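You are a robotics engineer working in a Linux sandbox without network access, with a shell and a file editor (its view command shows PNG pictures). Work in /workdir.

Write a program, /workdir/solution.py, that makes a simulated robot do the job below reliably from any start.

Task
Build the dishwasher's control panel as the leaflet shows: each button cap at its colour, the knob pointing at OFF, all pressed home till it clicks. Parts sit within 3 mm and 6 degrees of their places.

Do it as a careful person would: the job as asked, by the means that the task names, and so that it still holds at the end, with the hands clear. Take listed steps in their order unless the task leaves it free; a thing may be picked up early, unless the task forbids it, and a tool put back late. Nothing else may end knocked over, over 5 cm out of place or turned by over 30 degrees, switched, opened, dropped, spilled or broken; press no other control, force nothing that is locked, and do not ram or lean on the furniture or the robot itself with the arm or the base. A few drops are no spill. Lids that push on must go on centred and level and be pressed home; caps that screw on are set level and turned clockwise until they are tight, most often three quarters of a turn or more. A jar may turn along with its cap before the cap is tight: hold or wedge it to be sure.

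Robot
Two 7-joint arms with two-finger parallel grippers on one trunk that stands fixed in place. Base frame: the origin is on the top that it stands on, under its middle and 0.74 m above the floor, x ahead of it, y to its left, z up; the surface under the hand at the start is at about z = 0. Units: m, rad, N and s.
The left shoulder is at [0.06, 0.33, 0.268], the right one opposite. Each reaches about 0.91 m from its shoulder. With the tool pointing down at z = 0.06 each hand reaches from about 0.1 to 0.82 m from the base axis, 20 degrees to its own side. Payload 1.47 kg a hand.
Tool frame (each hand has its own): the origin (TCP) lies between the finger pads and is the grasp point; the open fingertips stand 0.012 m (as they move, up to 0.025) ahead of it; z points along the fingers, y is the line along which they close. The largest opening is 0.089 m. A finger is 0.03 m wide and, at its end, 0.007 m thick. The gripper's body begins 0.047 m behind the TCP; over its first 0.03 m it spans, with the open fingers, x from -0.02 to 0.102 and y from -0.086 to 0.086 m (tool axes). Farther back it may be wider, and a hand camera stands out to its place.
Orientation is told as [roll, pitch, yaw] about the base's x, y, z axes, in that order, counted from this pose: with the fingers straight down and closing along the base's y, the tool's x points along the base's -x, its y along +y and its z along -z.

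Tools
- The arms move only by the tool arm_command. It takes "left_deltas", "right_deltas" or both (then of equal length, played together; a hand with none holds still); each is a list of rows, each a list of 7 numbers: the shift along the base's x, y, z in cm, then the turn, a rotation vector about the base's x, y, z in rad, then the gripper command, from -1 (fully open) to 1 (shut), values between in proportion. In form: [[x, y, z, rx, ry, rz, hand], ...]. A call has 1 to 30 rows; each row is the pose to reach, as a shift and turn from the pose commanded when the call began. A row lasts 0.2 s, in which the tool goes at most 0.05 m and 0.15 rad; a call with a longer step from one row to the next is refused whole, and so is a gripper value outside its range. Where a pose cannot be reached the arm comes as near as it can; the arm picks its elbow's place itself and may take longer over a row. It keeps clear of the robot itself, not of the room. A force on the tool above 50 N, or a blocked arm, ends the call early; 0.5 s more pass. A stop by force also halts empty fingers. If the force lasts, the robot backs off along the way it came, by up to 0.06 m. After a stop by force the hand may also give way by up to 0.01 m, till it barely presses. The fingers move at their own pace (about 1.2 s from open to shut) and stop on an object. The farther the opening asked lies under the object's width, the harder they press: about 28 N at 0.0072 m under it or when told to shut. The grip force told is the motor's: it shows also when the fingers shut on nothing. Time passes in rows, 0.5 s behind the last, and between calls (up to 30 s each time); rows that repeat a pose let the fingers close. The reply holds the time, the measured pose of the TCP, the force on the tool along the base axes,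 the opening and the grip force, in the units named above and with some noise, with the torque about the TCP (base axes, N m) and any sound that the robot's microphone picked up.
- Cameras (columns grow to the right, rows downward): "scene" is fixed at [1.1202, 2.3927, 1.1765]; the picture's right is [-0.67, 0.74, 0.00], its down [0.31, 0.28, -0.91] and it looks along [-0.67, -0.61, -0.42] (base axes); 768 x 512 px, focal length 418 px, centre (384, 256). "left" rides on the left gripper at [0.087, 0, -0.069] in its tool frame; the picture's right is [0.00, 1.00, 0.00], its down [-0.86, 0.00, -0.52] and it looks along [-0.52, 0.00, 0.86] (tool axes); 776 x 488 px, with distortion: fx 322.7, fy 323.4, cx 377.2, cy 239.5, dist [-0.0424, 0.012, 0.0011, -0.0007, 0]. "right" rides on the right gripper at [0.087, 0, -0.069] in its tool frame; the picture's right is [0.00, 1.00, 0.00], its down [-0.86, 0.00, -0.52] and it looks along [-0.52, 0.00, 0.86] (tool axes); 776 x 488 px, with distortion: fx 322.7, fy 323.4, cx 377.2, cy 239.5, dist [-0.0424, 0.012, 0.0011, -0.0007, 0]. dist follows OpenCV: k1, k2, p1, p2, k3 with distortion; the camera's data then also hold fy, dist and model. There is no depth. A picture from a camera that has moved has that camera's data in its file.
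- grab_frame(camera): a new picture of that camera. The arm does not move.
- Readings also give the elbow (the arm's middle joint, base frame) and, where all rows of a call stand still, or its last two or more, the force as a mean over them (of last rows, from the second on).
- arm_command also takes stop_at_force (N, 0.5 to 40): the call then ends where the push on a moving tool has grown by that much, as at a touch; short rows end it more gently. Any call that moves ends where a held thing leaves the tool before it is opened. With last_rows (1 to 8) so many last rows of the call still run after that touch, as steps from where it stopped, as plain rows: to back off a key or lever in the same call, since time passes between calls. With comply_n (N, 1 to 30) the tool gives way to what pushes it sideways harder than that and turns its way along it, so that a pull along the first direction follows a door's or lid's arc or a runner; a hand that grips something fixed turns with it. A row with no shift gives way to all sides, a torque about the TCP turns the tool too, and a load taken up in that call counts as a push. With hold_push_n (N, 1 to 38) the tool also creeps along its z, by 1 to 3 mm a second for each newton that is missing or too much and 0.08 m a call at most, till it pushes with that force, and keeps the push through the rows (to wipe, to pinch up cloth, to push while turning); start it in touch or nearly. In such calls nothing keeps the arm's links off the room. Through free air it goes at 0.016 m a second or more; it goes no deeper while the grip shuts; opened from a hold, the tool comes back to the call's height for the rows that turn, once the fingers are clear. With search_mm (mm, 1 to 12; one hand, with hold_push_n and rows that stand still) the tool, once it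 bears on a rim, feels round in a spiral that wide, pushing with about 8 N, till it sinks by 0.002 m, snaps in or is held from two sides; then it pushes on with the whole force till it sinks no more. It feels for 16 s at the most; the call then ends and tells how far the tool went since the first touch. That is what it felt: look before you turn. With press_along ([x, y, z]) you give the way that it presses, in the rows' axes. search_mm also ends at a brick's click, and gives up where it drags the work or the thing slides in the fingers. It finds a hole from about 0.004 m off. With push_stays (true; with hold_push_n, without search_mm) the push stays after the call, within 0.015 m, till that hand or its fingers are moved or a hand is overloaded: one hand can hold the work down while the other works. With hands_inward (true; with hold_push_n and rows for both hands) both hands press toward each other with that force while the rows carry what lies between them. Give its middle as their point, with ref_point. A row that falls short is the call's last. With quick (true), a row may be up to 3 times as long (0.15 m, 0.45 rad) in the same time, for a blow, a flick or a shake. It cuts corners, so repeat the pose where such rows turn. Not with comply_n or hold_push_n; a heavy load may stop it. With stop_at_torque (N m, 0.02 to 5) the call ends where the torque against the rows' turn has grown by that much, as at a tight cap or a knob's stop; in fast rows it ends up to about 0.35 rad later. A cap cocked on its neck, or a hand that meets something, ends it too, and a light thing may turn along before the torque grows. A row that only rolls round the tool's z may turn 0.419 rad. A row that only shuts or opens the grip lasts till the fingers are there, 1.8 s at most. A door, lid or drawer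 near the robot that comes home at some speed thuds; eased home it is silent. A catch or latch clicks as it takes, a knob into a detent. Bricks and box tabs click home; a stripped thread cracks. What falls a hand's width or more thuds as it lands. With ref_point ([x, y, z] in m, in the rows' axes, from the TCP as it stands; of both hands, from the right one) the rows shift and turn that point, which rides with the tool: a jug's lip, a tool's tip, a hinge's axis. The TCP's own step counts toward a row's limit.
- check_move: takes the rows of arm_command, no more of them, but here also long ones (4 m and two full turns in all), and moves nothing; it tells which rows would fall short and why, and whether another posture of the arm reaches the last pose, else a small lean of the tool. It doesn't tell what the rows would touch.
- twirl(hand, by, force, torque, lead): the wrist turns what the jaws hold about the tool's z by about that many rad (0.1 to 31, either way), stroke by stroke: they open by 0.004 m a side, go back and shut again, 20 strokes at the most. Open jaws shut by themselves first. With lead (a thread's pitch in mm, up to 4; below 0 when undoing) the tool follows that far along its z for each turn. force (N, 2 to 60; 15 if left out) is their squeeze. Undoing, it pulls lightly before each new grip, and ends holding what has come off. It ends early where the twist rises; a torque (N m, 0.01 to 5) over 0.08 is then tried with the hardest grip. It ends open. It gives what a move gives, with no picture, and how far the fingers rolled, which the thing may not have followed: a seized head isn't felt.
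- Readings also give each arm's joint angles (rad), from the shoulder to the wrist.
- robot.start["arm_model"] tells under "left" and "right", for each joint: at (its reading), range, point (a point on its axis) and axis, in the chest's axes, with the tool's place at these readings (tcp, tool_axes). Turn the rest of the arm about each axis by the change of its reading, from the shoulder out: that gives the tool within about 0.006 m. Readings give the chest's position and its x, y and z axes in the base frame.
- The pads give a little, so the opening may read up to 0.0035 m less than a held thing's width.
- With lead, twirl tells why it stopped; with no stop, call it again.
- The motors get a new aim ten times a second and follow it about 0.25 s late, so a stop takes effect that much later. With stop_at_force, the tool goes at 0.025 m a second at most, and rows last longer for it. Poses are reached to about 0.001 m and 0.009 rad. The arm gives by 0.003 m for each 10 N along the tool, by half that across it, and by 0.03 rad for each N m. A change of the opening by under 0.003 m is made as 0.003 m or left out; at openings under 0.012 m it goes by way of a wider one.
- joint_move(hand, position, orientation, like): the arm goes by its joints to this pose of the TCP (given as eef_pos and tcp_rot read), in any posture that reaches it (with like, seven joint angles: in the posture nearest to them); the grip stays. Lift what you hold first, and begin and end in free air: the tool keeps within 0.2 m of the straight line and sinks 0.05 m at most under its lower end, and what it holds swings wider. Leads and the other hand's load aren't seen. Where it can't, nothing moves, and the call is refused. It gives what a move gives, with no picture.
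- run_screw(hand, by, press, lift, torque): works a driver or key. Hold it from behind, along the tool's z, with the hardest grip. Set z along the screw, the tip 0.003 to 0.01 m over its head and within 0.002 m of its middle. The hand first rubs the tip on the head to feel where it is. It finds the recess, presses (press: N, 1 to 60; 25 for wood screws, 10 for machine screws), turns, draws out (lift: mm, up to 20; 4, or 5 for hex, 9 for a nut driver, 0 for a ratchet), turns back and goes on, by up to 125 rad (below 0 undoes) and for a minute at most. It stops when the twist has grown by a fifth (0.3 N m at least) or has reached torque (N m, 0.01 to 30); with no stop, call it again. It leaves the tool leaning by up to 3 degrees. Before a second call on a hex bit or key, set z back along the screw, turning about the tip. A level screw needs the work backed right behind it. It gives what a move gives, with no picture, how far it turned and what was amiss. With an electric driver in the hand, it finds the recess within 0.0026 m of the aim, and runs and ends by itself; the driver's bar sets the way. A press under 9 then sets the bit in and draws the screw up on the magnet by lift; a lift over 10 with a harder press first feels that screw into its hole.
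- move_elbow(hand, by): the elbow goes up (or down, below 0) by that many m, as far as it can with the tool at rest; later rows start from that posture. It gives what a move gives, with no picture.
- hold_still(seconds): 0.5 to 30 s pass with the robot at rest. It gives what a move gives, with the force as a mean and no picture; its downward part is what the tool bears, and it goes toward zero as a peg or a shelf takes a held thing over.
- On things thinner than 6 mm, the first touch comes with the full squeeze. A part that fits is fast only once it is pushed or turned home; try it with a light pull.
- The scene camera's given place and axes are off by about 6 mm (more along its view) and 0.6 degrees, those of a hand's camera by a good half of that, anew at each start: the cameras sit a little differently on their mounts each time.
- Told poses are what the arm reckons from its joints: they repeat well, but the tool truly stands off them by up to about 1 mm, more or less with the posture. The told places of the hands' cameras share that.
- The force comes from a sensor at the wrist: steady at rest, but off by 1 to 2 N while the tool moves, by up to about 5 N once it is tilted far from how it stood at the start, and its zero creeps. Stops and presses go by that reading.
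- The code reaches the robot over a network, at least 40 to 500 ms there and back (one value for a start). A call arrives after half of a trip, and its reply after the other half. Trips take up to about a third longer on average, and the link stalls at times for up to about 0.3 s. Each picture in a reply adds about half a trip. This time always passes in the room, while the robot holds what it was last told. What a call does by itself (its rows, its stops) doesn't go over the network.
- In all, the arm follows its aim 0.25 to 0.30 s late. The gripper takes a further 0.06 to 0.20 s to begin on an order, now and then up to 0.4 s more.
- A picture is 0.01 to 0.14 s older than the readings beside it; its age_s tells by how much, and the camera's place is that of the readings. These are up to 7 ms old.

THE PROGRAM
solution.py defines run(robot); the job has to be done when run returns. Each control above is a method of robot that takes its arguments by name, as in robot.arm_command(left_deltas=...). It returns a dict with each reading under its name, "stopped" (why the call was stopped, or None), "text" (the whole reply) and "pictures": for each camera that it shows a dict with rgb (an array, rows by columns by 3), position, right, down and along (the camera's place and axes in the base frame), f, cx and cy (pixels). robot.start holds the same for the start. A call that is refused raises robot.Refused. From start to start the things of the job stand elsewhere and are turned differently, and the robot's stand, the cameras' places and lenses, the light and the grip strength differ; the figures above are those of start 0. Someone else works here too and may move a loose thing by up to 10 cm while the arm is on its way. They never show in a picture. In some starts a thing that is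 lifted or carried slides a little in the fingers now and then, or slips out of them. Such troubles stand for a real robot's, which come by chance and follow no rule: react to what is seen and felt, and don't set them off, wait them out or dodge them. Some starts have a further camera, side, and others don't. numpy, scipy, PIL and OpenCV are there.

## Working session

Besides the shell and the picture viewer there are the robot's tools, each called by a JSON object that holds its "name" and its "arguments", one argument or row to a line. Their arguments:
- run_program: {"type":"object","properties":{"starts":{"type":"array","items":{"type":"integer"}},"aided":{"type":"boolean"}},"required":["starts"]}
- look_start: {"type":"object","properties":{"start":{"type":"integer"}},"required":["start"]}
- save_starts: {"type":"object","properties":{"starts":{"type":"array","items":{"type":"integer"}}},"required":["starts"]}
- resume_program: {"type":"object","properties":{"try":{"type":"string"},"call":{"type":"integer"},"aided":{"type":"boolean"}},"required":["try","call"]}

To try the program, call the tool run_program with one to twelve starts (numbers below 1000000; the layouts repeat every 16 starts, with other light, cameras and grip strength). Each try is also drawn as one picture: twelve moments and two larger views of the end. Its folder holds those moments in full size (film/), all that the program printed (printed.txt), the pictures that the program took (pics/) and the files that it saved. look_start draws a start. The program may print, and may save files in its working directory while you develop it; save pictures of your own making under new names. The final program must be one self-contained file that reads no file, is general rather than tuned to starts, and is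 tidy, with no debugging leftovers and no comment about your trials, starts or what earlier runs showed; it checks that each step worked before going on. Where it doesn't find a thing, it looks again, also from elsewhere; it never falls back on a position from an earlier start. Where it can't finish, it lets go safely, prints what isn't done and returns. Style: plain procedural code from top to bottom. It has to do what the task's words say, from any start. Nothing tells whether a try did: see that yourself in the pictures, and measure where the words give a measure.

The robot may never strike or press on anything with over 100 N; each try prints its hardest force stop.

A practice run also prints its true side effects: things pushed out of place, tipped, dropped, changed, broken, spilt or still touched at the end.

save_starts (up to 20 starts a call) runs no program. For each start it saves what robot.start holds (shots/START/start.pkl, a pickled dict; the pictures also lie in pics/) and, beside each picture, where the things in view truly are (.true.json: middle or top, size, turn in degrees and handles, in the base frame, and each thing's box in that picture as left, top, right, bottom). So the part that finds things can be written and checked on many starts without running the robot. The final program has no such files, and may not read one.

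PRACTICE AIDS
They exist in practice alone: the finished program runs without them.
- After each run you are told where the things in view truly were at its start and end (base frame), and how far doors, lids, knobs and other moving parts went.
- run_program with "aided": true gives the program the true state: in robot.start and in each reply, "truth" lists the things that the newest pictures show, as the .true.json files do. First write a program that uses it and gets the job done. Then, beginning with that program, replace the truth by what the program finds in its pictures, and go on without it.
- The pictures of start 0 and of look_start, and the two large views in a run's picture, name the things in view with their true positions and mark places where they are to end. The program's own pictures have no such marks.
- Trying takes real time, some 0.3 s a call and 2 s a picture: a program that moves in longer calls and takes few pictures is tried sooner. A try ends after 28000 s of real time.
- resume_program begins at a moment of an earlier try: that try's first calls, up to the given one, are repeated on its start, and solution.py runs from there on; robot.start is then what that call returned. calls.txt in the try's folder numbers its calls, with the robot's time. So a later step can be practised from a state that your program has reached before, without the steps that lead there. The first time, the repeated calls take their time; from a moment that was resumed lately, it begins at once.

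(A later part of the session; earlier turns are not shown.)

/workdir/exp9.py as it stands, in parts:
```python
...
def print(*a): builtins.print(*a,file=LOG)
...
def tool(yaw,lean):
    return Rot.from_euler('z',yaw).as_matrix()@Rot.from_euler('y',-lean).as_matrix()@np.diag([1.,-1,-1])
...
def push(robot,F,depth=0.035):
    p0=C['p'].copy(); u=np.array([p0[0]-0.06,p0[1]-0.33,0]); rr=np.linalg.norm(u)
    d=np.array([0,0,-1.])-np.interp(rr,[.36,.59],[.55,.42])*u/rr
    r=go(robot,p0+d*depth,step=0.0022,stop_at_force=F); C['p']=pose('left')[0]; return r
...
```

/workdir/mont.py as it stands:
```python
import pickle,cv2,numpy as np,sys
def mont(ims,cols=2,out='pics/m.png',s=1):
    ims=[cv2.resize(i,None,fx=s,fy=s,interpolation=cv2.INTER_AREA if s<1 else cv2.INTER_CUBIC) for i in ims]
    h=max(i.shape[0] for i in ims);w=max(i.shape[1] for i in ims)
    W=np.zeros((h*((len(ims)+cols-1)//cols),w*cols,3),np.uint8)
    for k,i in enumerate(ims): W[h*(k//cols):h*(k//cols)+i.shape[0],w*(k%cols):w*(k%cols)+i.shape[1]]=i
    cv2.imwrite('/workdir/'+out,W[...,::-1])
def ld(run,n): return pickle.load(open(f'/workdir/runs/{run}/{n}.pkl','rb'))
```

```bash
cd /workdir && cat > main.py <<'E'
"""Builds the dishwasher's control panel with the left hand and its camera.

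Parts are found by colour and shape, and measured by fitting their outlines to the picture.
Each one is gripped, lowered into its place by touch, let go and pressed home with the fingertips.
A pose is (x, y, z of the foot, yaw, pitch) in the base frame; sizes in the tables are in mm.
"""
import cv2
import numpy as np
from scipy.optimize import least_squares
from scipy.spatial.transform import Rotation

MM = 0.001
UP = np.array([0.0, 0.0, 1.0])
SHOULDER = np.array([0.06, 0.33])
CAMERA_PLACE = np.array([0.087, 0.0, -0.069])
CAMERA_AXES = np.array([[0, 1, 0], [-0.8559, 0, -0.5171], [-0.5171, 0, 0.8559]])
FULL_OPENING = 0.089
FINGERTIP = 0.025
CARRY_HEIGHT = 0.078
HOVER = 0.024
MAX_LEAN = 0.46
LOOKOUTS = [(0.47, 0.2), (0.24, 0.2), (0.7, 0.2), (0.8, 0.33), (0.8, 0.05), (0.5, 0.03), (0.28, 0.05), (0.5, 0.38)]
NUDGES = [(0, 0), (0, 0), (2, 0), (-2, 0), (0, 2), (0, -2)]

ARM = {}      # commanded pose and opening, last reply, whether a click was heard
SCENE = {}    # camera mount error, white balance, height of the sheet, loose parts
WORK = {}     # pose of the case, what covers it, and pictures of it since it was last touched


# ---------------------------------------------------------------- the parts

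def solid(x, y, size, low, high, bevel=0.0):
    """Corners of an upright box (size is length and width) or cylinder (size is the diameter)."""
    if np.ndim(size):
        unit = np.array([[1, 1], [-1, 1], [-1, -1], [1, -1]])
    else:
        angle = np.arange(32) * np.pi / 16
        unit = np.c_[np.cos(angle), np.sin(angle)]
    half = np.array(size) / 2
    rings = [(half, low), (half, high - bevel), (half - bevel, high)]
    return MM * np.vstack([np.c_[unit * h + (x, y), np.full(len(unit), z)] for h, z in rings])


def block(size, height, foot=2.0):
    """Outline and top face of a plain part; its glossy foot mirrors the sheet and doesn't show."""
    return [solid(0, 0, size, foot, height), solid(0, 0, size, height, height)]


BUTTONS = (-44, -71, -98)
DIAL = -132
CASE = [solid(0, 0, (344, 84), 2.5, 35.5)]
BOARD = ([solid(0, 0, (316, 59.7), 0.2, 1.8), solid(18, 0, (24, 26), 2, 20, 1), solid(DIAL - 0.4, 0, 23.2, 2, 10.8),
          solid(-14, 0, (19, 38.6), 2, 6.5), solid(54.2, 0, 23, 4, 5.8), solid(54.2, 0, 18.1, 5.8, 5.8),
          solid(-148, -20, 7.5, 1.6, 1.6), solid(148, 0, 7.5, 1.6, 1.6)]
         + [solid(x, 0, (23.3, 27.4), 1.8, 4.8) for x in (86.4, 119.4)]
         + [solid(x, 0, 17.4, 2, 11) for x in BUTTONS])
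FRONT = ([solid(0, 0, (345, 84.6), 5.5, 9), solid(39.5, 0, (71.5, 15.4), 9, 25, 2), solid(DIAL, 0, 18, 9, 9)]
         + [solid(x, 0, 14, 9, 9) for x in BUTTONS]
         + [solid(x, -20, (17.6, 7.5), 9, 9) for x in BUTTONS]
         + [solid(-14, y, 7, 9, 9) for y in (-11, 0, 11)])
POINTER = solid(0, -10, (3, 14), 18, 18)

# size, height: of the main body.  grip: where along it, how wide, and fingertips' height over its foot.
# seat: height of its foot when it rests in its place, and the leeway of that.  top: of what is pressed, over its foot.
PARTS = {
    "case": dict(model=CASE, colour="plain", size=(344, 84), height=36),
    "circuit board": dict(model=BOARD, colour="green", size=(316, 60), height=2, badge=("yellow", 18, 20),
                          grip=(18, 26, 5), seat=(12, 2.5), top=20, clicks=False),
    "front": dict(model=FRONT, colour="white", size=(344, 84), height=9, badge=("teal", 55, 25),
                  grip=(22, 16, 11), seat=(32.4, 1.8), top=25, clicks=True),
    "relay": dict(model=block((15.8, 19.8), 18), colour="blue", size=(16, 20), height=18,
                  grip=(0, 20, 6), seat=(15.3, 1.7), top=18, clicks=True),
    "light guide": dict(model=block((12, 31.8), 20.5), colour="orange", size=(12, 32), height=20,
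                        grip=(0, 32, 8), seat=(14, 2.5), top=28, clicks=False),
    "buzzer": dict(model=block(15.4, 16) + [solid(0, 0, 3.4, 16, 16)], colour="black", size=16, height=16,
                   grip=(0, 16, 6), seat=(15.3, 1.7), top=16, clicks=True),
    "stem": dict(model=block(11.8, 33, 14), colour="plain", shade=(0.98, 9), size=12, height=33,
                 grip=(0, 12, 15), seat=(14, 2.5), top=33, clicks=False),
    "dial shaft": dict(model=block(15.5, 36, 3.5), colour="plain", shade=(0.35, 1.02), size=16, height=36,
                       grip=(0, 16, 18), seat=(14, 2.5), top=36, clicks=False),
    "knob": dict(model=block(35.3, 18), colour="black", size=36, height=18,
                 grip=(0, 36, 4), seat=(41.5, 2.5), top=18, clicks=True),
    **{colour + " cap": dict(model=block(19.1, 12), colour=colour, size=20, height=12,
                             grip=(0, 19.6, 2.5), seat=(41.5, 2.5), top=12, clicks=True)
       for colour in ("red", "yellow", "green")},
}
LONG = ("case", "circuit board", "front")
ONE_WAY_ROUND = ("circuit board", "front", "knob")

# Range of hue in degrees, and least saturation.
HUES = {"red": (-20, 15, 0.3), "orange": (17, 36, 0.5), "yellow": (38, 62, 0.42), "green": (105, 160, 0.17),
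        "teal": (162, 195, 0.25), "blue": (200, 240, 0.3)}


# ---------------------------------------------------------------- geometry

def rotation(yaw, pitch=0.0):
    return Rotation.from_euler("yz", [pitch, yaw]).as_matrix()


def tool_turn(yaw, lean):
    """The tool's axes with the camera on the far side and the fingers leaning outward by lean."""
    return rotation(yaw, -lean) @ np.diag([1.0, -1.0, -1.0])


def placed(points, pose):
    return np.asarray(points) @ rotation(pose[3], pose[4]).T + pose[:3]


def wrap(angle, period=2 * np.pi):
    return (angle + period / 2) % period - period / 2


def angle_between(turn, other):
    return Rotation.from_matrix(turn @ other.T).magnitude()


def lean_for(point):
    """The lean at which the arm reaches a point on the sheet."""
    distance = np.linalg.norm(point[:2] - SHOULDER)
    return np.interp(distance, [0.1, 0.13, 0.152, 0.204, 0.256, 0.66, 0.7, 0.755, 0.8, 0.83, 0.86, 0.89],
                     [-0.55, -0.42, -0.3, -0.12, 0, 0, 0.15, 0.3, 0.42, 0.55, 0.7, 0.95])


def gap_to(points, name, pose):
    """Level distance of each point from a part."""
    local = (points - pose[:2]) @ rotation(pose[3])[:2, :2]
    half = MM * np.array(PARTS[name]["size"]) / 2
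    if half.ndim:
        return np.linalg.norm(np.maximum(np.abs(local) - half, 0), axis=1)
    return np.linalg.norm(local, axis=1) - half


def clearance(points):
    """Least distance of the points from the loose parts and the case, whose walls need more room."""
    gaps = [gap_to(points, name, pose).min() for name, pose in SCENE["loose"]]
    return min(gaps + [gap_to(points, "case", WORK["pose"]).min() - 0.012])


# ---------------------------------------------------------------- pictures

def take_view(robot):
    """A picture of the left camera, whose place is reckoned from the reading of the tool."""
    reply = note(robot.grab_frame(camera="left"))
    picture = reply["pictures"]["left"]
    u, _, vt = np.linalg.svd(np.array([picture["right"], picture["down"], picture["along"]]).T)
    log = cv2.GaussianBlur(np.log(picture["rgb"].astype(np.float32) + 40), (0, 0), 0.7)
    view = dict(picture, axes=u @ vt, tool=u @ vt @ CAMERA_AXES, tcp=tool_place(),
                tone=log @ np.float32([[0.2, 0.2, 0.2], [1, -1, 0], [0.5, 0.5, -1]]).T)
    view["free"] = clear_of_fingers(view, ARM["reply"]["left_opening"])
    return view


def camera(view, mount=None):
    mount = SCENE["mount"] if mount is None else mount
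    eye = view["tcp"] + view["tool"] @ CAMERA_PLACE + view["axes"] @ mount[:3]
    return eye, view["axes"] @ Rotation.from_rotvec(mount[3:]).as_matrix()


def project(view, points, mount=None):
    eye, axes = camera(view, mount)
    local = (points - eye) @ axes
    depth = np.maximum(local[..., 2], 1e-3)
    x, y = local[..., 0] / depth, local[..., 1] / depth
    k1, k2, p1, p2 = view["dist"][:4]
    r2 = np.minimum(x * x + y * y, 4)
    scale = 1 + k1 * r2 + k2 * r2 * r2
    return np.stack([view["f"] * (x * scale + 2 * p1 * x * y + p2 * (r2 + 2 * x * x)) + view["cx"],
                     view["fy"] * (y * scale + p1 * (r2 + 2 * y * y) + 2 * p2 * x * y) + view["cy"]], -1)


def lookup(image, pixels):
    """The image's values at these pixels; zero outside it."""
    grid = np.clip(pixels, -1e4, 1e4).astype(np.float32).reshape(-1, pixels.shape[-2], 2)
    return cv2.remap(image, grid, None, cv2.INTER_LINEAR).reshape(pixels.shape[:-1] + image.shape[2:])


def clear_of_fingers(view, opening):
    mask = np.zeros(view["rgb"].shape[:2], np.uint8)
    mask[5:-5, 5:-5] = 1
    tip = np.interp(opening, [0.04, 0.067, FULL_OPENING], [FINGERTIP, 0.02, 0.012])
    for side in (-1, 1):
        pad = np.array([(0.015, 0, 0), (-0.015, 0, 0), (-0.015, 0, -0.055)]) + (0, side * opening / 2, tip)
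        inner = project(view, pad @ view["tool"].T + view["tcp"])
        outer = inner[0] + np.array([(280, 260), (135, 112), (92, 85), (58, 38), (24, -2)]) * (side, 1)
        cv2.fillPoly(mask, [np.vstack([inner, (inner[2, 0], outer[0, 1]), outer]).astype(np.int32)], 0)
    return cv2.erode(mask, np.ones((5, 5), np.uint8)).astype(np.float32)


def white_of(view):
    """The colour cast, from the palest part of a picture."""
    pixels = view["rgb"].reshape(-1, 3).astype(np.float32)
    palest = pixels[(pixels.min(1) >= np.percentile(pixels.min(1), 88)) & (pixels.max(1) < 250)]
    return np.median(palest / palest.mean(1, keepdims=True), 0) if len(palest) else np.ones(3, np.float32)


def colours(view):
    """A mask for each colour, and under "shade" the brightness as a share of the wooden sheet's."""
    if "colours" not in view:
        rgb = cv2.GaussianBlur(view["rgb"].astype(np.float32), (0, 0), 0.8) / SCENE["white"] + 1
        hue, saturation, value = cv2.split(cv2.cvtColor(rgb, cv2.COLOR_RGB2HSV))
        hue = (hue + 60) % 360 - 60
        warmth = (rgb[..., 0] - rgb[..., 2]) / value
        masks = {name: (hue > low) & (hue < high) & (saturation > least) for name, (low, high, least) in HUES.items()}
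        masks["wood"] = (hue > 15) & (hue < 58) & (warmth > 0.1) & (saturation < 0.45)
        wood = value[masks["wood"] & (view["free"] > 0)]
        shade = value / np.median(wood if len(wood) > 5000 else value)
        masks["plain"] = (warmth < 0.1) & (saturation < 0.28)
        masks["white"] = masks["plain"] & (shade > 0.85)
        masks["black"] = (shade < 0.5) & (saturation < 0.35) & ((warmth < 0.1) | (shade < 0.27))
        view["colours"] = {name: mask * view["free"] for name, mask in masks.items()}
        view["colours"]["shade"] = shade
    return view["colours"]


def colour_share(view, colour, pose, x, y, z, radius):
    """How much of a level patch on a part has this colour; None where it is out of sight."""
    patch = MM * np.array([(x + i * radius, y + j * radius, z) for i in (-1, 0, 1) for j in (-1, 0, 1)])
    pixels = project(view, placed(patch, pose))
    seen = lookup(view["free"], pixels) > 0.99
    return lookup(colours(view)[colour], pixels)[seen].mean() if seen.sum() > 2 else None


# ---------------------------------------------------------------- fitting outlines

def outline(view, model, pose):
    """Points on the outlines of a model's solids and the way these run there, in the model's frame."""
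    eye = camera(view)[0]
    points, ways = [], []
    for corners in model:
        rays = placed(corners, pose) - eye
        hull = cv2.convexHull((rays[:, :2] / -rays[:, 2:]).astype(np.float32), returnPoints=False)
        ring = corners[hull[:, 0]]
        sides = np.roll(ring, -1, 0) - ring
        lengths = np.linalg.norm(sides, axis=1)
        ends = np.cumsum(lengths)
        count = int(np.clip(ends[-1] / 0.002, 12, 140))
        at = (np.arange(count) + 0.5) * ends[-1] / count
        i = np.searchsorted(ends, at)
        ways.append(sides[i] / lengths[i, None])
        points.append(ring[i] + ways[-1] * (at - ends[i] + lengths[i])[:, None])
    return np.vstack(points), np.vstack(ways)


def match_edges(view, model, pose, reach):
    """Looks up to reach pixels across the outline for edges.

    Gives the model's points that have one, the edges' pixels and normals, and how many points were in sight.
    """
    points, ways = outline(view, model, pose)
    pixels = project(view, placed(points, pose))
    seen = lookup(view["free"], pixels) > 0.99
    points, ways, pixels = points[seen], ways[seen], pixels[seen]
    if not len(points):
        return points, pixels, pixels, 0
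    along = project(view, placed(points + 1e-4 * ways, pose)) - pixels
    along /= np.linalg.norm(along, axis=1, keepdims=True) + 1e-12
    normal = np.c_[-along[:, 1], along[:, 0]]
    steps = np.arange(-reach - 1.5, reach + 1.51, 0.5)
    rays = pixels[:, None] + normal[:, None] * steps[:, None]
    profile = sum(lookup(view["tone"], rays + k * along[:, None]) for k in (-1.2, 0, 1.2)) / 3
    slope = np.linalg.norm(profile[:, 4:] - profile[:, :-4], axis=2) * (lookup(view["free"], rays[:, 2:-2]) > 0.5)
    best = (slope[:, 1:-1] / (1 + 0.5 * (steps[3:-3] / reach) ** 2)).argmax(1) + 1
    before, peak, after = (slope[np.arange(len(best)), best + k] for k in (-1, 0, 1))
    shift = steps[best + 2] + 0.25 * np.clip((before - after) / np.minimum(before - 2 * peak + after, -1e-6), -2, 2)
    good = (peak > 0.03) & (np.minimum(before, after) > 0) & (peak >= 0.98 * np.maximum(before, after))
    return points[good], (pixels + normal * shift[:, None])[good], normal[good], len(points)


def misfit(view, edges, pose, mount=None):
    points, found, normal, _ = edges
    return ((project(view, placed(points, pose), mount) - found) * normal).sum(1)


def fit(views, model, pose, slack, reach=8):
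    """Moves a pose, each number by about its slack at most, till the model's outline lies on edges.

    Gives the pose and the share of the outline in sight that does.
    """
    pose, slack, change = np.array(pose, float), np.array(slack, float), np.zeros(5)
    for within in (reach, reach / 2, 2.5, 1.5):
        within = max(round(2 * within) / 2, 1.5)
        edges = [match_edges(view, model, pose + change * slack, within) for view in views]

        def residual(c):
            return np.concatenate([misfit(v, e, pose + c * slack) for v, e in zip(views, edges)] + [c])

        result = least_squares(residual, change, loss="cauchy", f_scale=within / 3, max_nfev=12)
        change = result.x
    return pose + change * slack, (np.abs(result.fun[:-5]) < 1).sum() / max(sum(e[3] for e in edges), 20)


def pointer_yaw(view, pose):
    """The yaw of the knob, taken as 0 where its white line points along -y."""
    yaws = np.radians(np.arange(-180, 180, 3))
    spokes = [[(r * np.sin(a), -r * np.cos(a), 18) for r in range(5, 15)] for a in yaws]
    bright = lookup(view["tone"][..., 0].copy(), project(view, MM * np.array(spokes) + pose[:3]))
    return yaws[np.percentile(bright, 30, axis=1).argmax()]


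def measure(view, name, pose, rise=0.0, reach=8):
    """Fits a part that is about at this pose. Gives the pose and how well it fits: 0 if it isn't that part."""
    part = PARTS[name]
    is_box = np.ndim(part["size"]) > 0
    pose, share = fit([view], part["model"], pose, (0.005, 0.005, rise, 0.08 * is_box, 0), reach)
    if name == "knob":
        pose[3] = pointer_yaw(view, pose)
        pose, share = fit([view], part["model"] + [POINTER], pose, (0.002, 0.002, 0, 0.1, 0), 3)
    colour, x, z = part.get("badge", (part["colour"], 0, part["height"]))
    coloured = colour_share(view, colour, pose, x, 0, z, min(np.min(part["size"]) / 4, 5))
    return pose, share if name == "case" or (coloured or 0) > 0.3 else 0.0


# ---------------------------------------------------------------- finding things

def stencils(size, yaw, step):
    """Weights that average over a part's footprint, and over a band round it."""
    half = MM * np.array(size) / 2
    count = int((np.linalg.norm(half) + 5 * step) / step)
    grid = np.stack(np.meshgrid(*[np.arange(-count, count + 1) * step] * 2), -1) @ rotation(yaw)[:2, :2]
    outside = (np.abs(grid) - half).max(-1) if half.ndim else np.linalg.norm(grid, axis=-1) - half
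    masks = outside < -0.3 * step, (outside > 0.7 * step) & (outside < 4 * step)
    return [(mask / mask.sum()).astype(np.float32) for mask in masks]


def candidates(view, name, z):
    """Rough poses at which a picture shows a patch of a part's colour and shape."""
    part, masks = PARTS[name], colours(view)
    step, span, yaws = (0.004, 0.44, 45) if name in LONG else (0.0015, 0.3, 8 if np.ndim(part["size"]) else 1)
    eye, axes = camera(view)
    middle = eye + axes[:, 2] * (z - eye[2]) / axes[2, 2]
    x, y = np.meshgrid(*[middle[k] + np.arange(-span, span, step) for k in (0, 1)])
    levels = [project(view, np.stack([x, y, np.full_like(x, z + h * MM * part["height"])], -1)) for h in (0.45, 1)]
    own, wood, seen = (sum(lookup(mask, level) for level in levels) / 2
                       for mask in (masks[part["colour"]], masks["wood"], view["free"]))
    score, best_yaw = np.zeros(x.shape), np.zeros(x.shape)
    for yaw in np.arange(yaws) * np.pi / yaws - np.pi / 2 * (yaws > 1):
        inside, band = stencils(part["size"], yaw, step)
        own_in, seen_in, own_by, seen_by, wood_by = (
            cv2.filter2D(image, -1, weights, borderType=cv2.BORDER_CONSTANT)
            for image, weights in ((own, inside), (seen, inside), (own, band), (seen, band), (wood, band)))
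        value = own_in / np.maximum(seen_in, 0.9) - own_by / np.maximum(seen_by, 0.3)
        if z < SCENE["sheet"] + 0.005:
            value *= wood_by > 0.25 * np.maximum(seen_by, 0.3)
        best_yaw[value > score] = yaw
        score = np.maximum(score, value)
    poses = []
    while score.max() > 0.3 and len(poses) < (2 if name in LONG else 8):
        peak = np.unravel_index(score.argmax(), score.shape)
        poses.append(np.array([x[peak], y[peak], z, best_yaw[peak], 0]))
        score[gap_to(np.c_[x.ravel(), y.ravel()], name, poses[-1]).reshape(x.shape) < 0.01] = 0
    return poses


def spot(view, name, z=None, rise=0.0):
    """The poses of all parts of one kind that stand upright in a picture, best first."""
    part, found = PARTS[name], []
    for rough in candidates(view, name, SCENE["sheet"] if z is None else z):
        ways = (0, np.pi) if "badge" in part else (0,)
        pose, share = max((measure(view, name, rough + (0, 0, 0, way, 0), rise, 8 if name in LONG else 4)
                           for way in ways), key=lambda result: result[1])
        low, high = part.get("shade", (-1, 9))
        shade = colour_share(view, "shade", pose, 0, 0, part["height"], 2) or 0
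        if share > (0.3 if name in LONG else 0.45) and low < shade < high:
            found.append((share, pose))
    return [pose for _, pose in sorted(found, key=lambda result: -result[0])]


def look_from(robot, eye, yaw, lean):
    turn = tool_turn(yaw, lean)
    rise_to_carry_height(robot)
    move(robot, eye - turn @ CAMERA_PLACE, turn)
    return take_view(robot)


def look_at(robot, x, y):
    """A picture from high above, with this place on the sheet near its middle."""
    marks = [0.13, 0.24, 0.47, 0.7, 0.95]
    eye = (np.interp(x, marks, [0.34, 0.36, 0.5, 0.7, 0.8]), np.clip(y, 0, 0.45), np.interp(x, [0.5, 0.9], [0.36, 0.3]))
    return look_from(robot, np.array(eye), 0, np.interp(x, marks, [0.1, 0.2, 0.45, 0.55, 0.7]))


def search(robot, name, near=None, z=None, rise=0.0):
    """Looks for a part, first where it was last, then from elsewhere. Gives its pose or None."""
    set_opening(robot, FULL_OPENING)
    for x, y in ([] if near is None else [near[:2]]) + LOOKOUTS:
        found = spot(look_at(robot, x, y), name, z, rise)
        if found:
            return found[0] if near is None else min(found, key=lambda pose: np.linalg.norm(pose[:2] - near[:2]))
    return None


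def calibrate(views, poses):
    """Fits the camera's mount, the sheet's height and the long parts' poses to pictures from several sides."""
    def unpack(x):
        return [np.array([a, b, x[6], yaw, 0]) for a, b, yaw in x[7:].reshape(-1, 3)]

    x = np.r_[SCENE["mount"], SCENE["sheet"], np.ravel([pose[[0, 1, 3]] for pose in poses])]
    for reach in (18, 12, 8, 5, 3, 2, 1.5):
        edges = [(view, k, match_edges(view, PARTS[name]["model"][:1 if reach > 5 else None], pose, reach))
                 for view in views for k, (name, pose) in enumerate(zip(LONG, unpack(x)))]

        def residual(x):
            poses = unpack(x)
            return np.concatenate([misfit(v, e, poses[k], x[:6]) for v, k, e in edges] + [x[:6] / 0.01])

        result = least_squares(residual, x, loss="cauchy", f_scale=reach / 3, x_scale=1e-3, max_nfev=10)
        x = result.x
        SCENE.update(mount=x[:6], sheet=x[6])
    return unpack(x), (np.abs(result.fun) < 1).sum() / max(sum(e[3] for _, _, e in edges), 1)


def label_side(views, pose):
    """Above 0 where the case's yellow label is on the +y wall of this pose, below 0 where it is on the other."""
    votes = 0
    for view in views:
        side = (rotation(pose[3]).T @ (camera(view)[0] - pose[:3]))[1]
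        if abs(side) > 0.08:
            shares = [colour_share(view, "yellow", pose, x, 42 * np.sign(side), z, 0)
                      for x in range(-22, 23, 4) for z in (16, 20, 24)]
            if None not in shares:
                votes += np.sign(side) * (np.mean(shares) - 0.15)
    return votes


def marked_caps(views, front):
    """The cap for each button, read from the marks on the front."""
    def share(colour, x):
        return sum(colour_share(view, colour, front, x, -20, 9, 2) or 0 for view in views)

    return [(max(("red", "yellow", "green"), key=lambda colour: share(colour, x)) + " cap", x) for x in BUTTONS]


def survey(robot):
    """Finds all parts and calibrates the camera. Gives the steps of the leaflet, or None."""
    overviews = [look_at(robot, x, y) for x, y in LOOKOUTS[:3]]
    SCENE["white"] = white_of(overviews[0])
    poses = []
    for name in LONG:
        found = [pose for view in overviews[:1] for pose in spot(view, name, rise=0.01)]
        poses.append(found[0] if found else search(robot, name, rise=0.01))
        if poses[-1] is None:
            print("Can't find the %s." % name)
            return None
    SCENE["sheet"] = np.median([pose[2] for pose in poses])
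    middle = np.array([*poses[0][:2], 0.23])
    views = [look_from(robot, middle + offset, yaw, lean) for offset, yaw, lean in
             (((0.02, 0, 0.01), 0, 0.45), ((0, -0.145, 0), -1.4, 0), ((0.09, 0, 0), 0, 0), ((0, 0.145, 0), 1.4, 0))]
    (case, board, front), share = calibrate(views + overviews[::2], poses)
    caps = marked_caps(views, front)
    if share < 0.3 or len({name for name, _ in caps}) < len(caps):
        print("The pictures of the case, the circuit board and the front don't agree.")
        return None
    case[3] = wrap(case[3] + np.pi * (label_side(views, case) < 0))
    WORK.update(pose=case, cover="case", views=views)
    SCENE.update(loose=[("circuit board", board), ("front", front)], bench=board)
    for name in [name for name in PARTS if name not in LONG]:
        for view in overviews:
            for pose in spot(view, name):
                if all(gap_to(pose[None, :2], *other)[0] > 0.003 for other in SCENE["loose"]):
                    SCENE["loose"].append((name, pose))
    return ([("circuit board", 0), ("relay", 119.4), ("relay", 86.5), ("light guide", -14), ("buzzer", 54.2)]
            + [("stem", x) for x in BUTTONS] + [("dial shaft", DIAL), ("front", 0)] + caps + [("knob", DIAL)])


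# ---------------------------------------------------------------- keeping track of the case

def cover_height():
    return MM * PARTS[WORK["cover"]].get("seat", (0,))[0]


def work_model():
    raised = [corners + cover_height() * UP for corners in PARTS[WORK["cover"]]["model"]]
    return CASE + raised[1:] if WORK["cover"] == "circuit board" else raised


def track_work(view):
    """Brings the case's pose up to date with a new picture; False if it doesn't show the case there."""
    slack = (0.003, 0.003, 0, 0.02, 0)
    pose, share = fit([view], work_model(), WORK["pose"], slack)
    if share < 0.25:
        return False
    if np.linalg.norm(pose[:2] - WORK["pose"][:2]) > 0.003:
        WORK.update(pose=pose, views=[])
    WORK["views"].append(view)
    WORK["pose"] = fit(WORK["views"], work_model(), pose, slack, 3)[0]
    return True


def locate_work(robot):
    """With an empty hand: measures the case from above both ends, and searches for it if it has gone."""
    for _ in range(2):
        ends = [placed([x, 0, 0.07], WORK["pose"]) for x in (-0.07, 0.08)]
        yaw = wrap(WORK["pose"][3], np.pi)
        if all([track_work(look_from(robot, end + rotation(yaw) @ (0.05, 0, 0.13), yaw, 0.1)) for end in ends]):
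            return True
        found = search(robot, WORK["cover"], WORK["pose"], SCENE["sheet"] + cover_height())
        if found is None:
            return False
        yaw = WORK["pose"][3] + wrap(found[3] - WORK["pose"][3], np.pi)
        WORK.update(pose=np.array([*found[:2], SCENE["sheet"], yaw, 0]), views=[])
    return False


def place_on_work(name, x, nudge=(0, 0)):
    """The pose of a part in its place."""
    foot = placed(MM * np.array([x + nudge[0], nudge[1], PARTS[name]["seat"][0]]), WORK["pose"])
    return np.array([*foot, WORK["pose"][3] if name in ONE_WAY_ROUND else wrap(WORK["pose"][3], np.pi), 0])


# ---------------------------------------------------------------- moving the arm

def note(reply):
    if "left_eef_pos" in reply:
        ARM["reply"] = reply
    if any(word in str(reply.get("heard", "")) for word in ("snap", "click")):
        ARM["clicked"] = True
    return reply


def tool_place(hand="left"):
    return np.array(ARM["reply"][hand + "_eef_pos"])


def tool_axes(hand="left"):
    return Rotation.from_euler("xyz", ARM["reply"][hand + "_tcp_rot"]).as_matrix() @ np.diag([-1.0, 1.0, -1.0])


def straight_rows(shift, turn_from, turn_to, opening, step):
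    twist = Rotation.from_matrix(turn_to @ turn_from.T).as_rotvec()
    count = int(np.clip(np.ceil(max(np.linalg.norm(shift) / step, np.linalg.norm(twist) / 0.13)), 1, 30))
    grip = float(np.clip(1 - 2 * opening / FULL_OPENING, -1, 1))
    return [(np.r_[100 * shift, twist] * i / count).tolist() + [grip] for i in range(1, count + 1)]


def move(robot, place, turn=None, step=0.04, **options):
    """Moves the left tool in a straight line; False if it was stopped."""
    turn = ARM["turn"] if turn is None else turn
    rows = straight_rows(place - ARM["place"], ARM["turn"], turn, ARM["opening"], step)
    stopped = note(robot.arm_command(left_deltas=rows, **options))["stopped"]
    ARM.update(place=np.array(place), turn=turn)
    if stopped:
        ARM["place"] = tool_place()
        if angle_between(tool_axes(), turn) > 0.02:
            ARM["turn"] = tool_axes()
    return not stopped


def settle(robot, place, turn=None, step=0.04):
    """Moves to a pose and corrects what the readings then show to be left over."""
    turn = ARM["turn"] if turn is None else turn
    move(robot, place, turn, step)
    for _ in range(4):
        error, twisted = place - tool_place(), angle_between(tool_axes(), turn) > 0.008
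        if np.linalg.norm(error[:2]) < 0.00045 and abs(error[2]) < 0.0015 and not twisted:
            break
        ARM["place"] = place - error * (1 if np.linalg.norm(error) > 0.001 else 0.7)
        if twisted:
            ARM["turn"] = tool_axes()
        move(robot, place, turn)
    return np.linalg.norm(place - tool_place()) < 0.003


def set_opening(robot, opening):
    if opening != ARM["opening"]:
        ARM["opening"] = opening
        move(robot, ARM["place"])


def tip_drop(turn):
    """How far the lowest corner of the fingertips lies below the TCP."""
    return FINGERTIP * abs(turn[2, 2]) + 0.015 * abs(turn[2, 0])


def at_carry_height(place, turn):
    return np.array([*place[:2], SCENE["sheet"] + CARRY_HEIGHT + tip_drop(turn)])


def rise_to_carry_height(robot):
    above = at_carry_height(ARM["place"], ARM["turn"])
    if ARM["place"][2] < above[2] - 0.003:
        move(robot, above, step=0.02)


def travel(robot, place, turn):
    """Goes over everything to the point above this place."""
    rise_to_carry_height(robot)
    return move(robot, at_carry_height(place, turn), turn)


def touch_down(robot, depth, force):
    """Goes straight down till the force is felt; False if it never was."""
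    return not move(robot, ARM["place"] - depth * UP, step=0.002, stop_at_force=force)


def push_down(robot, force):
    """Pushes on something firm. The aim slants toward the shoulder, which the arm's give turns into a plumb push."""
    outward = np.r_[ARM["place"][:2] - SHOULDER, 0]
    reach = np.linalg.norm(outward)
    way = -UP - np.interp(reach, [0.36, 0.59], [0.55, 0.42]) * outward / reach
    move(robot, ARM["place"] + 0.035 * way, step=0.0022, stop_at_force=force)


def get_ready(robot):
    """Parks the right hand high up and brings the left one over the sheet."""
    place = tool_place("right")
    for target, turn in (((*place[:2], max(place[2], 0.4)), tool_axes("right")),
                         ((0.53, -0.14, 0.47), tool_turn(np.pi - 0.35, 0))):
        rows = straight_rows(np.array(target) - tool_place("right"), tool_axes("right"), turn, FULL_OPENING, 0.04)
        note(robot.arm_command(right_deltas=rows))
    ARM.update(place=np.array([0.45, 0.25, 0.27]), turn=tool_turn(0, 0.3), opening=FULL_OPENING)
    note(robot.joint_move(hand="left", position=ARM["place"].tolist(), orientation=[0, 0.3, np.pi],
                          like=[0.2, -0.3, 0, 2.3, 0, 0.9, 0.2]))


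# ---------------------------------------------------------------- picking up

def grip_yaw(name, pose):
    """The hand's yaw for a part: square to a box, or wherever the fingers have room round a cylinder."""
    part = PARTS[name]
    yaw = wrap(pose[3], np.pi)
    if name in ONE_WAY_ROUND:
        turn = wrap(WORK["pose"][3] - pose[3])
        yaw = min((yaw - np.pi, yaw, yaw + np.pi), key=lambda y: max(abs(y), abs(wrap(y + turn))))
    if np.ndim(part["size"]):
        return yaw
    if name != "knob":
        outward = pose[:2] - SHOULDER
        yaw = np.clip(np.arctan2(outward[1], outward[0]), -0.6, 0.6) if abs(lean_for(pose)) > 0.05 else 0.0
    if gap_to(pose[None, :2], "case", WORK["pose"])[0] == 0:
        return yaw if name == "knob" else wrap(WORK["pose"][3], np.pi)
    half = part["grip"][1] / 2 + 8
    fingers = MM * np.array([(x, side * y) for x in (-15, 0, 15) for y in (half - 8, half + 10) for side in (-1, 1)])

    def cost(change):
        room = clearance(fingers @ rotation(yaw + change)[:2, :2].T + pose[:2])
        return abs(change) + 1000 * max(0.003 - room, 0)

    limit = 0.4 if name == "knob" else 1.6
    return yaw + min(np.linspace(-limit, limit, 17), key=cost)


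def grip_pose(name, pose, yaw, lean):
    """The tool's place and axes for gripping a part."""
    along, _, tips = MM * np.array(PARTS[name]["grip"])
    turn = tool_turn(yaw, lean)
    ahead = 0.015 * np.sign(lean) * max(abs(lean) - 0.3, 0)
    place = placed([along, 0, tips], pose) + rotation(yaw) @ (ahead, 0, 0) - FINGERTIP * turn[:, 2]
    return place + 0.015 * abs(np.sin(lean)) * UP, turn


def holding(name):
    return abs(ARM["reply"]["left_opening"] - MM * PARTS[name]["grip"][1]) < 0.0025


def hold_of(pose, place, turn):
    """A part's origin and axes in the tool's frame."""
    return turn.T @ (pose[:3] - place), turn.T @ rotation(pose[3], pose[4])


def held_pose(hold, place, turn):
    yaw, pitch, _ = Rotation.from_matrix(turn @ hold[1]).as_euler("ZYX")
    return np.array([*(place + turn @ hold[0]), yaw, pitch])


def tool_for(hold, pose):
    """The tool's place and axes that bring the held part to a pose."""
    turn = rotation(pose[3], pose[4]) @ hold[1].T
    return pose[:3] - turn @ hold[0], turn


def close_in(robot, name, pose):
    """Hovers over a part and measures it from there. Gives its pose and the grip's, or None if it isn't there."""
    for _ in range(3):
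        yaw, lean = grip_yaw(name, pose), lean_for(placed([MM * PARTS[name]["grip"][0], 0, 0], pose))
        place, turn = grip_pose(name, pose, yaw, lean)
        rise_to_carry_height(robot)
        ARM["opening"] = MM * (PARTS[name]["grip"][1] + (16 if pose[2] < SCENE["sheet"] + 0.005 else 10))
        travel(robot, place, turn)
        move(robot, place + 0.035 * UP, step=0.025)
        seen, share = measure(take_view(robot), name, pose)
        if share < 0.3:
            return None
        askew = abs(wrap(seen[3] - pose[3]))
        if np.linalg.norm(seen[:2] - pose[:2]) < 0.005 and askew < 0.15:
            if np.ndim(PARTS[name]["size"]):
                yaw += wrap(seen[3] - yaw, np.pi)
            elif name != "knob":
                seen[3] = yaw
            return (seen, *grip_pose(name, seen, yaw, lean))
        pose = seen
    return None


def grip(robot, name, pose, place, turn):
    """Grips a part from the hover and lifts it. Gives how it is held, or None."""
    settle(robot, place + 0.035 * UP, turn)
    move(robot, place, step=0.005, stop_at_force=5)
    if tool_place()[2] > place[2] + 0.004:
        return None
    wide = ARM["opening"]
    set_opening(robot, 0)
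    if not holding(name):
        set_opening(robot, wide)
        return None
    yaw = np.arctan2(turn[1, 0], turn[0, 0])
    if np.ndim(PARTS[name]["size"]):
        pose = np.array([*pose[:3], pose[3] - wrap(pose[3] - yaw, np.pi), pose[4]])
    if name not in ONE_WAY_ROUND:
        pose[3] = yaw
    origin, axes = hold_of(pose, tool_place(), turn)
    move(robot, ARM["place"] + 0.02 * UP, step=0.005)
    if holding(name):
        rise_to_carry_height(robot)
    return (origin * (1, 0, 1), axes) if holding(name) else None


def claim(name, near):
    """Takes the loose part of this kind that is nearest to a place off the list, and gives its pose."""
    index = [i for i, (kind, _) in enumerate(SCENE["loose"]) if kind == name]
    if not index:
        return None
    return SCENE["loose"].pop(min(index, key=lambda i: np.linalg.norm(SCENE["loose"][i][1][:2] - near[:2])))[1]


def pick_up(robot, name, pose):
    """Picks up the part last seen at this pose. Gives how it is held and where it lay, or None."""
    near = pose
    for _ in range(5):
        if pose is None:
            pose = search(robot, name, near)
            if pose is None:
                return None
            SCENE["loose"] = [(kind, at) for kind, at in SCENE["loose"] if gap_to(at[None, :2], name, pose)[0] > 0]
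        near, aim = pose, close_in(robot, name, pose)
        hold = aim and grip(robot, name, *aim)
        if hold:
            return hold, aim[0]
        pose = None
        rise_to_carry_height(robot)
    return None


# ---------------------------------------------------------------- putting down

def let_go(robot, name):
    set_opening(robot, MM * (PARTS[name]["grip"][1] + 8))
    move(robot, ARM["place"] + 0.04 * UP, step=0.01)


def set_down(robot, name, hold, home):
    """Stands the held part on the sheet: a long one where it lay, a small one where the board lay. Gives its pose."""
    pose = home
    if name not in LONG:
        spots = [placed([x, 0, 0], SCENE["bench"]) for x in (0.05, 0, 0.1, -0.05, -0.1)]
        foot = max(spots, key=lambda spot: min(clearance(spot[None, :2]), 0.04))
        pose = np.array([*foot, 0, 0])
    place, turn = tool_for(hold, pose)
    travel(robot, place, turn)
    move(robot, place + 0.015 * UP, step=0.015, stop_at_force=5)
    touch_down(robot, 0.025, 3)
    pose = held_pose(hold, tool_place(), ARM["turn"])
    let_go(robot, name)
    return np.array([*pose[:2], SCENE["sheet"], pose[3], 0])


def check_hold(view, name, hold):
    """Measures anew how the board, the front or the knob sits in the fingers."""
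    pose = held_pose(hold, view["tcp"], view["tool"])
    if name == "knob":
        pose[3] = pointer_yaw(view, pose)
        seen, share = fit([view], PARTS[name]["model"] + [POINTER], pose, (0, 0.001, 0.002, 0.1, 0), 4)
        pose[3] = seen[3] if share > 0.2 else pose[3]
    elif name in LONG:
        seen, share = fit([view], PARTS[name]["model"], pose, (0.002, 0, 0.002, 0, 0.03), 12)
        if share > 0.3 and (np.linalg.norm(seen[:3] - pose[:3]) > 0.0015 or abs(seen[4] - pose[4]) > 0.01):
            pose = seen
    return hold_of(pose, view["tcp"], view["tool"]) if name in ONE_WAY_ROUND else hold


def lower_into_place(robot, name, x, hold):
    """Carries the held part to its place and lowers it till it rests there; False if it doesn't."""
    leeway = MM * PARTS[name]["seat"][1]
    place, turn = tool_for(hold, place_on_work(name, x))
    if name in LONG:
        across = rotation(WORK["pose"][3])[:, 1]
        place = place + 0.12 * np.sign(across @ (ARM["place"] - place)) * across
    travel(robot, place, turn)
    view = take_view(robot)
    if not holding(name) or not track_work(view):
        return False
    hold = check_hold(view, name, hold)
    for attempt, nudge in enumerate(NUDGES):
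        place, turn = tool_for(hold, place_on_work(name, x, nudge))
        if name in LONG and attempt == 0:
            travel(robot, place, turn)
        move(robot, place + HOVER * UP, turn, step=0.015)
        if holding(name):
            view = take_view(robot)
            hold = check_hold(view, name, hold)
            if name not in LONG:
                track_work(view)
            place, turn = tool_for(hold, place_on_work(name, x, nudge))
        if not holding(name) or not settle(robot, place + HOVER * UP, turn):
            return False
        WORK["views"] = []
        touch_down(robot, HOVER + 0.005, 3)
        if tool_place()[2] - place[2] > leeway / 2:
            touch_down(robot, tool_place()[2] - place[2] + 0.006, 7)
        if not holding(name):
            return False
        if tool_place()[2] - place[2] < leeway:
            return True
        move(robot, np.array([*ARM["place"][:2], place[2] + HOVER]), step=0.008)
    return False


def press_home(robot, name, x):
    """Feels a part's top with the shut fingers and presses till it clicks; False if it doesn't sit right."""
    part, pose = PARTS[name], place_on_work(name, x)
    top = placed(MM * np.array([part["grip"][0], 0, part["top"]]), pose)
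    place, turn = top + FINGERTIP * UP, tool_turn(wrap(pose[3], np.pi), 0)
    rise_to_carry_height(robot)
    ARM["opening"] = 0
    travel(robot, place, turn)
    settle(robot, place + 0.012 * UP, turn, step=0.015)
    WORK["views"] = []
    done = touch_down(robot, 0.018, 3) and abs(tool_place()[2] - place[2]) < 0.0035
    if done and part["clicks"]:
        for force in (22, 40, 40):
            if not ARM["clicked"]:
                push_down(robot, force)
        done = ARM["clicked"] or tool_place()[2] - place[2] < 0.0005
    move(robot, ARM["place"] + 0.02 * UP, step=0.01)
    return done


def look_in_place(robot, name, x):
    """The pose of a part that stands at or near its place, or None."""
    pose = place_on_work(name, x)
    place, turn = grip_pose(name, pose, wrap(pose[3], np.pi), 0)
    rise_to_carry_height(robot)
    set_opening(robot, 0.06)
    travel(robot, place, turn)
    view = take_view(robot)
    if name not in LONG:
        track_work(view)
    pose, share = measure(view, name, place_on_work(name, x), reach=12)
    return pose if share > 0.25 else None


def points_at_off(pose):
    return pose is not None and abs(wrap(pose[3] - WORK["pose"][3])) < np.radians(3.5)


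def fit_part(robot, name, x):
    """One step of the leaflet; False if it can't be done."""
    pose, home = claim(name, SHOULDER + (1, 0)), None
    for _ in range(6):
        if name == "front" and not locate_work(robot):
            return False
        picked = pick_up(robot, name, pose)
        if not picked:
            return False
        hold, lay = picked
        home = lay if home is None or lay[2] < SCENE["sheet"] + 0.005 else home
        awkward = abs(lean_for(lay)) > MAX_LEAN and name not in LONG
        ARM["clicked"] = False
        if not awkward and lower_into_place(robot, name, x, hold):
            let_go(robot, name)
            if name == "knob":
                pose = look_in_place(robot, name, x)
                if not points_at_off(pose):
                    continue
            if press_home(robot, name, x):
                return True
            pose = look_in_place(robot, name, x)
        elif holding(name):
            pose = set_down(robot, name, hold, home)
            if not awkward and not locate_work(robot):
                return False
        else:
            pose = search(robot, name, ARM["place"])
    return False


def run(robot):
    SCENE.update(mount=np.zeros(6), sheet=0.005)
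    note(robot.start)
    get_ready(robot)
    steps = survey(robot)
    if steps is None:
        print("Not done: nothing has been assembled.")
        return
    while steps and fit_part(robot, *steps[0]):
        name, _ = steps.pop(0)
        if name in LONG:
            WORK["cover"] = name
    rise_to_carry_height(robot)
    ARM["opening"] = FULL_OPENING
    move(robot, ARM["place"] + 0.1 * UP)
    if steps:
        print("Not done: " + ", ".join(name for name, _ in steps) + ".")
    else:
        print("The control panel is built.")
E
cat > fake.py <<'E'
import main as m, pickle, numpy as np, cv2
from mont import ld, mont
np.set_printoptions(precision=2,suppress=True,linewidth=170)
class Fake:
    def __init__(s,p,r): s.r=dict(r,pictures={'left':p})
    def grab_frame(s,camera): return s.r
def V(run,n):
    if isinstance(run,int): run='009_start%d'%run
    return m.take_view(Fake(*ld(run,n)))
def draw(v,items,s=1,box=None):
    im=v['rgb'].copy(); x0,y0,x1,y1=box or (0,0,776,488)
    im=cv2.resize(im[y0:y1,x0:x1],None,fx=s,fy=s,interpolation=cv2.INTER_CUBIC)
    for model,pose in items:
        P,_=m.outline(v,model,np.array(pose))
        for u in m.project(v,m.placed(P,np.array(pose))):
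            if abs(u).max()<2000: cv2.circle(im,tuple(((u-(x0,y0)+.5)*s-.5).round().astype(int).tolist()),0 if s<2 else 1,(255,0,0),-1)
    return im
E
cat > t13.py <<'E'
from fake import *
import time
for s in (0,3,4,5,6,7,8,9):
    m.SCENE.update(mount=np.zeros(6),sheet=.005); seq=['s1','s0','s2','k0','k3','k2','k1']
    m.look_from=lambda *a:V(s,seq.pop(0)); m.search=lambda r,n,**k:print('search',n)
    t=time.time(); st=m.survey(None)
    print(s,round(time.time()-t,1),st and [n[0] for n,_ in st[-4:-1]],m.SCENE['mount']*1e3,round(m.SCENE['sheet']*1e3,1),m.WORK['pose']*1e3)
    print('   ',len(m.SCENE['loose']),' '.join('%s %d,%d,%d'%(n[:4],p[0]*1e3,p[1]*1e3,np.degrees(p[3])) for n,p in m.SCENE['loose']))
E
python3 t13.py
```

```text
0 15.2 ['r', 'y', 'g'] [-0.87  0.1  -4.03 -0.18 -6.62  0.53] 8.2 [529.79 184.4    8.23  -2.23   0.  ]
    14 circ 529,304,0 fron 529,53,0 rela 760,308,0 rela 810,308,0 ligh 815,238,0 buzz 760,238,0 stem 794,158,0 stem 749,159,0 stem 839,158,0 dial 305,160,0 dial 279,225,0 red  262,310,0 yell 210,310,0 gree 315,310,0
3 12.6 ['r', 'y', 'g'] [-0.93  1.78  2.3  -4.96  1.03  7.54] 9.0 [529.81 185.26   8.97   0.13   0.  ]
    14 circ 529,305,0 fron 529,54,0 rela 810,310,0 rela 760,310,0 ligh 815,240,0 buzz 760,240,0 stem 794,160,0 stem 839,160,0 stem 749,160,0 dial 305,160,0 knob 280,235,-6 red  263,310,0 yell 211,310,0 gree 315,310,0
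4 14.5 ['r', 'y', 'g'] [ 1.71  2.27 -1.64 -2.82  1.02  5.71] 8.8 [530.19 185.76   8.79   1.2    0.  ]
    14 circ 530,306,0 fron 530,55,0 rela 810,310,0 rela 760,310,0 ligh 815,240,0 buzz 760,240,0 stem 749,161,0 stem 794,161,0 stem 839,161,0 dial 305,160,0 dial 278,225,0 red  263,310,0 yell 210,310,0 gree 315,310,0
5 15.1 ['r', 'y', 'g'] [ 4.27 -1.25  9.17 -4.08 -5.61 -2.17] 8.7 [530.9  184.68   8.73  -1.06   0.  ]
    14 circ 530,304,0 fron 530,53,0 rela 810,309,0 rela 760,309,0 ligh 815,239,0 buzz 760,239,0 stem 794,159,0 stem 750,159,0 stem 839,159,0 dial 306,160,0 dial 278,225,0 red  263,309,0 yell 211,309,0 gree 316,309,0
6 15.8 ['r', 'y', 'g'] [ 2.54  0.79  3.09 -3.93 -1.56  0.16] 9.5 [529.95 185.63   9.55   1.45   0.  ]
    14 circ 529,306,0 fron 530,54,0 rela 809,310,0 rela 760,310,0 ligh 815,240,0 buzz 760,240,0 stem 794,161,0 stem 749,161,0 stem 839,161,0 dial 305,160,0 knob 280,235,-7 red  263,310,0 yell 211,310,0 gree 315,310,0
7 13.6 ['r', 'y', 'g'] [-0.15 -0.41 -2.75  2.14  0.28 -4.87] 8.8 [  551.36    39.71     8.78 -3140.8      0.  ]
    14 circ 530,305,0 fron 530,54,0 rela 810,309,0 rela 760,309,0 ligh 815,239,0 buzz 760,239,0 stem 840,160,0 stem 795,160,0 stem 750,160,0 dial 306,159,0 knob 281,234,-10 red  263,309,0 yell 211,309,0 gree 315,309,0
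8 13.6 ['r', 'y', 'g'] [-0.21  4.12  2.54  3.35  3.59  2.12] 9.6 [530.92 185.52   9.64   2.8    0.  ]
    14 circ 530,306,0 fron 530,54,0 rela 810,311,0 rela 760,310,0 ligh 816,241,0 buzz 760,241,0 stem 751,161,0 stem 841,161,0 stem 796,161,0 dial 306,160,0 knob 281,234,-10 red  263,309,0 yell 211,309,0 gree 316,310,0
9 15.3 ['r', 'y', 'g'] [-1.9  -2.36 -3.41 -0.67 -2.18  5.45] 7.6 [530.76 185.09   7.62  -0.74   0.  ]
    14 circ 530,305,0 fron 530,54,0 rela 811,310,0 rela 761,310,0 ligh 816,240,0 buzz 761,239,0 stem 796,160,0 stem 751,160,0 stem 841,160,0 dial 307,160,0 dial 280,225,0 red  264,309,0 yell 212,309,0 gree 316,309,0
```

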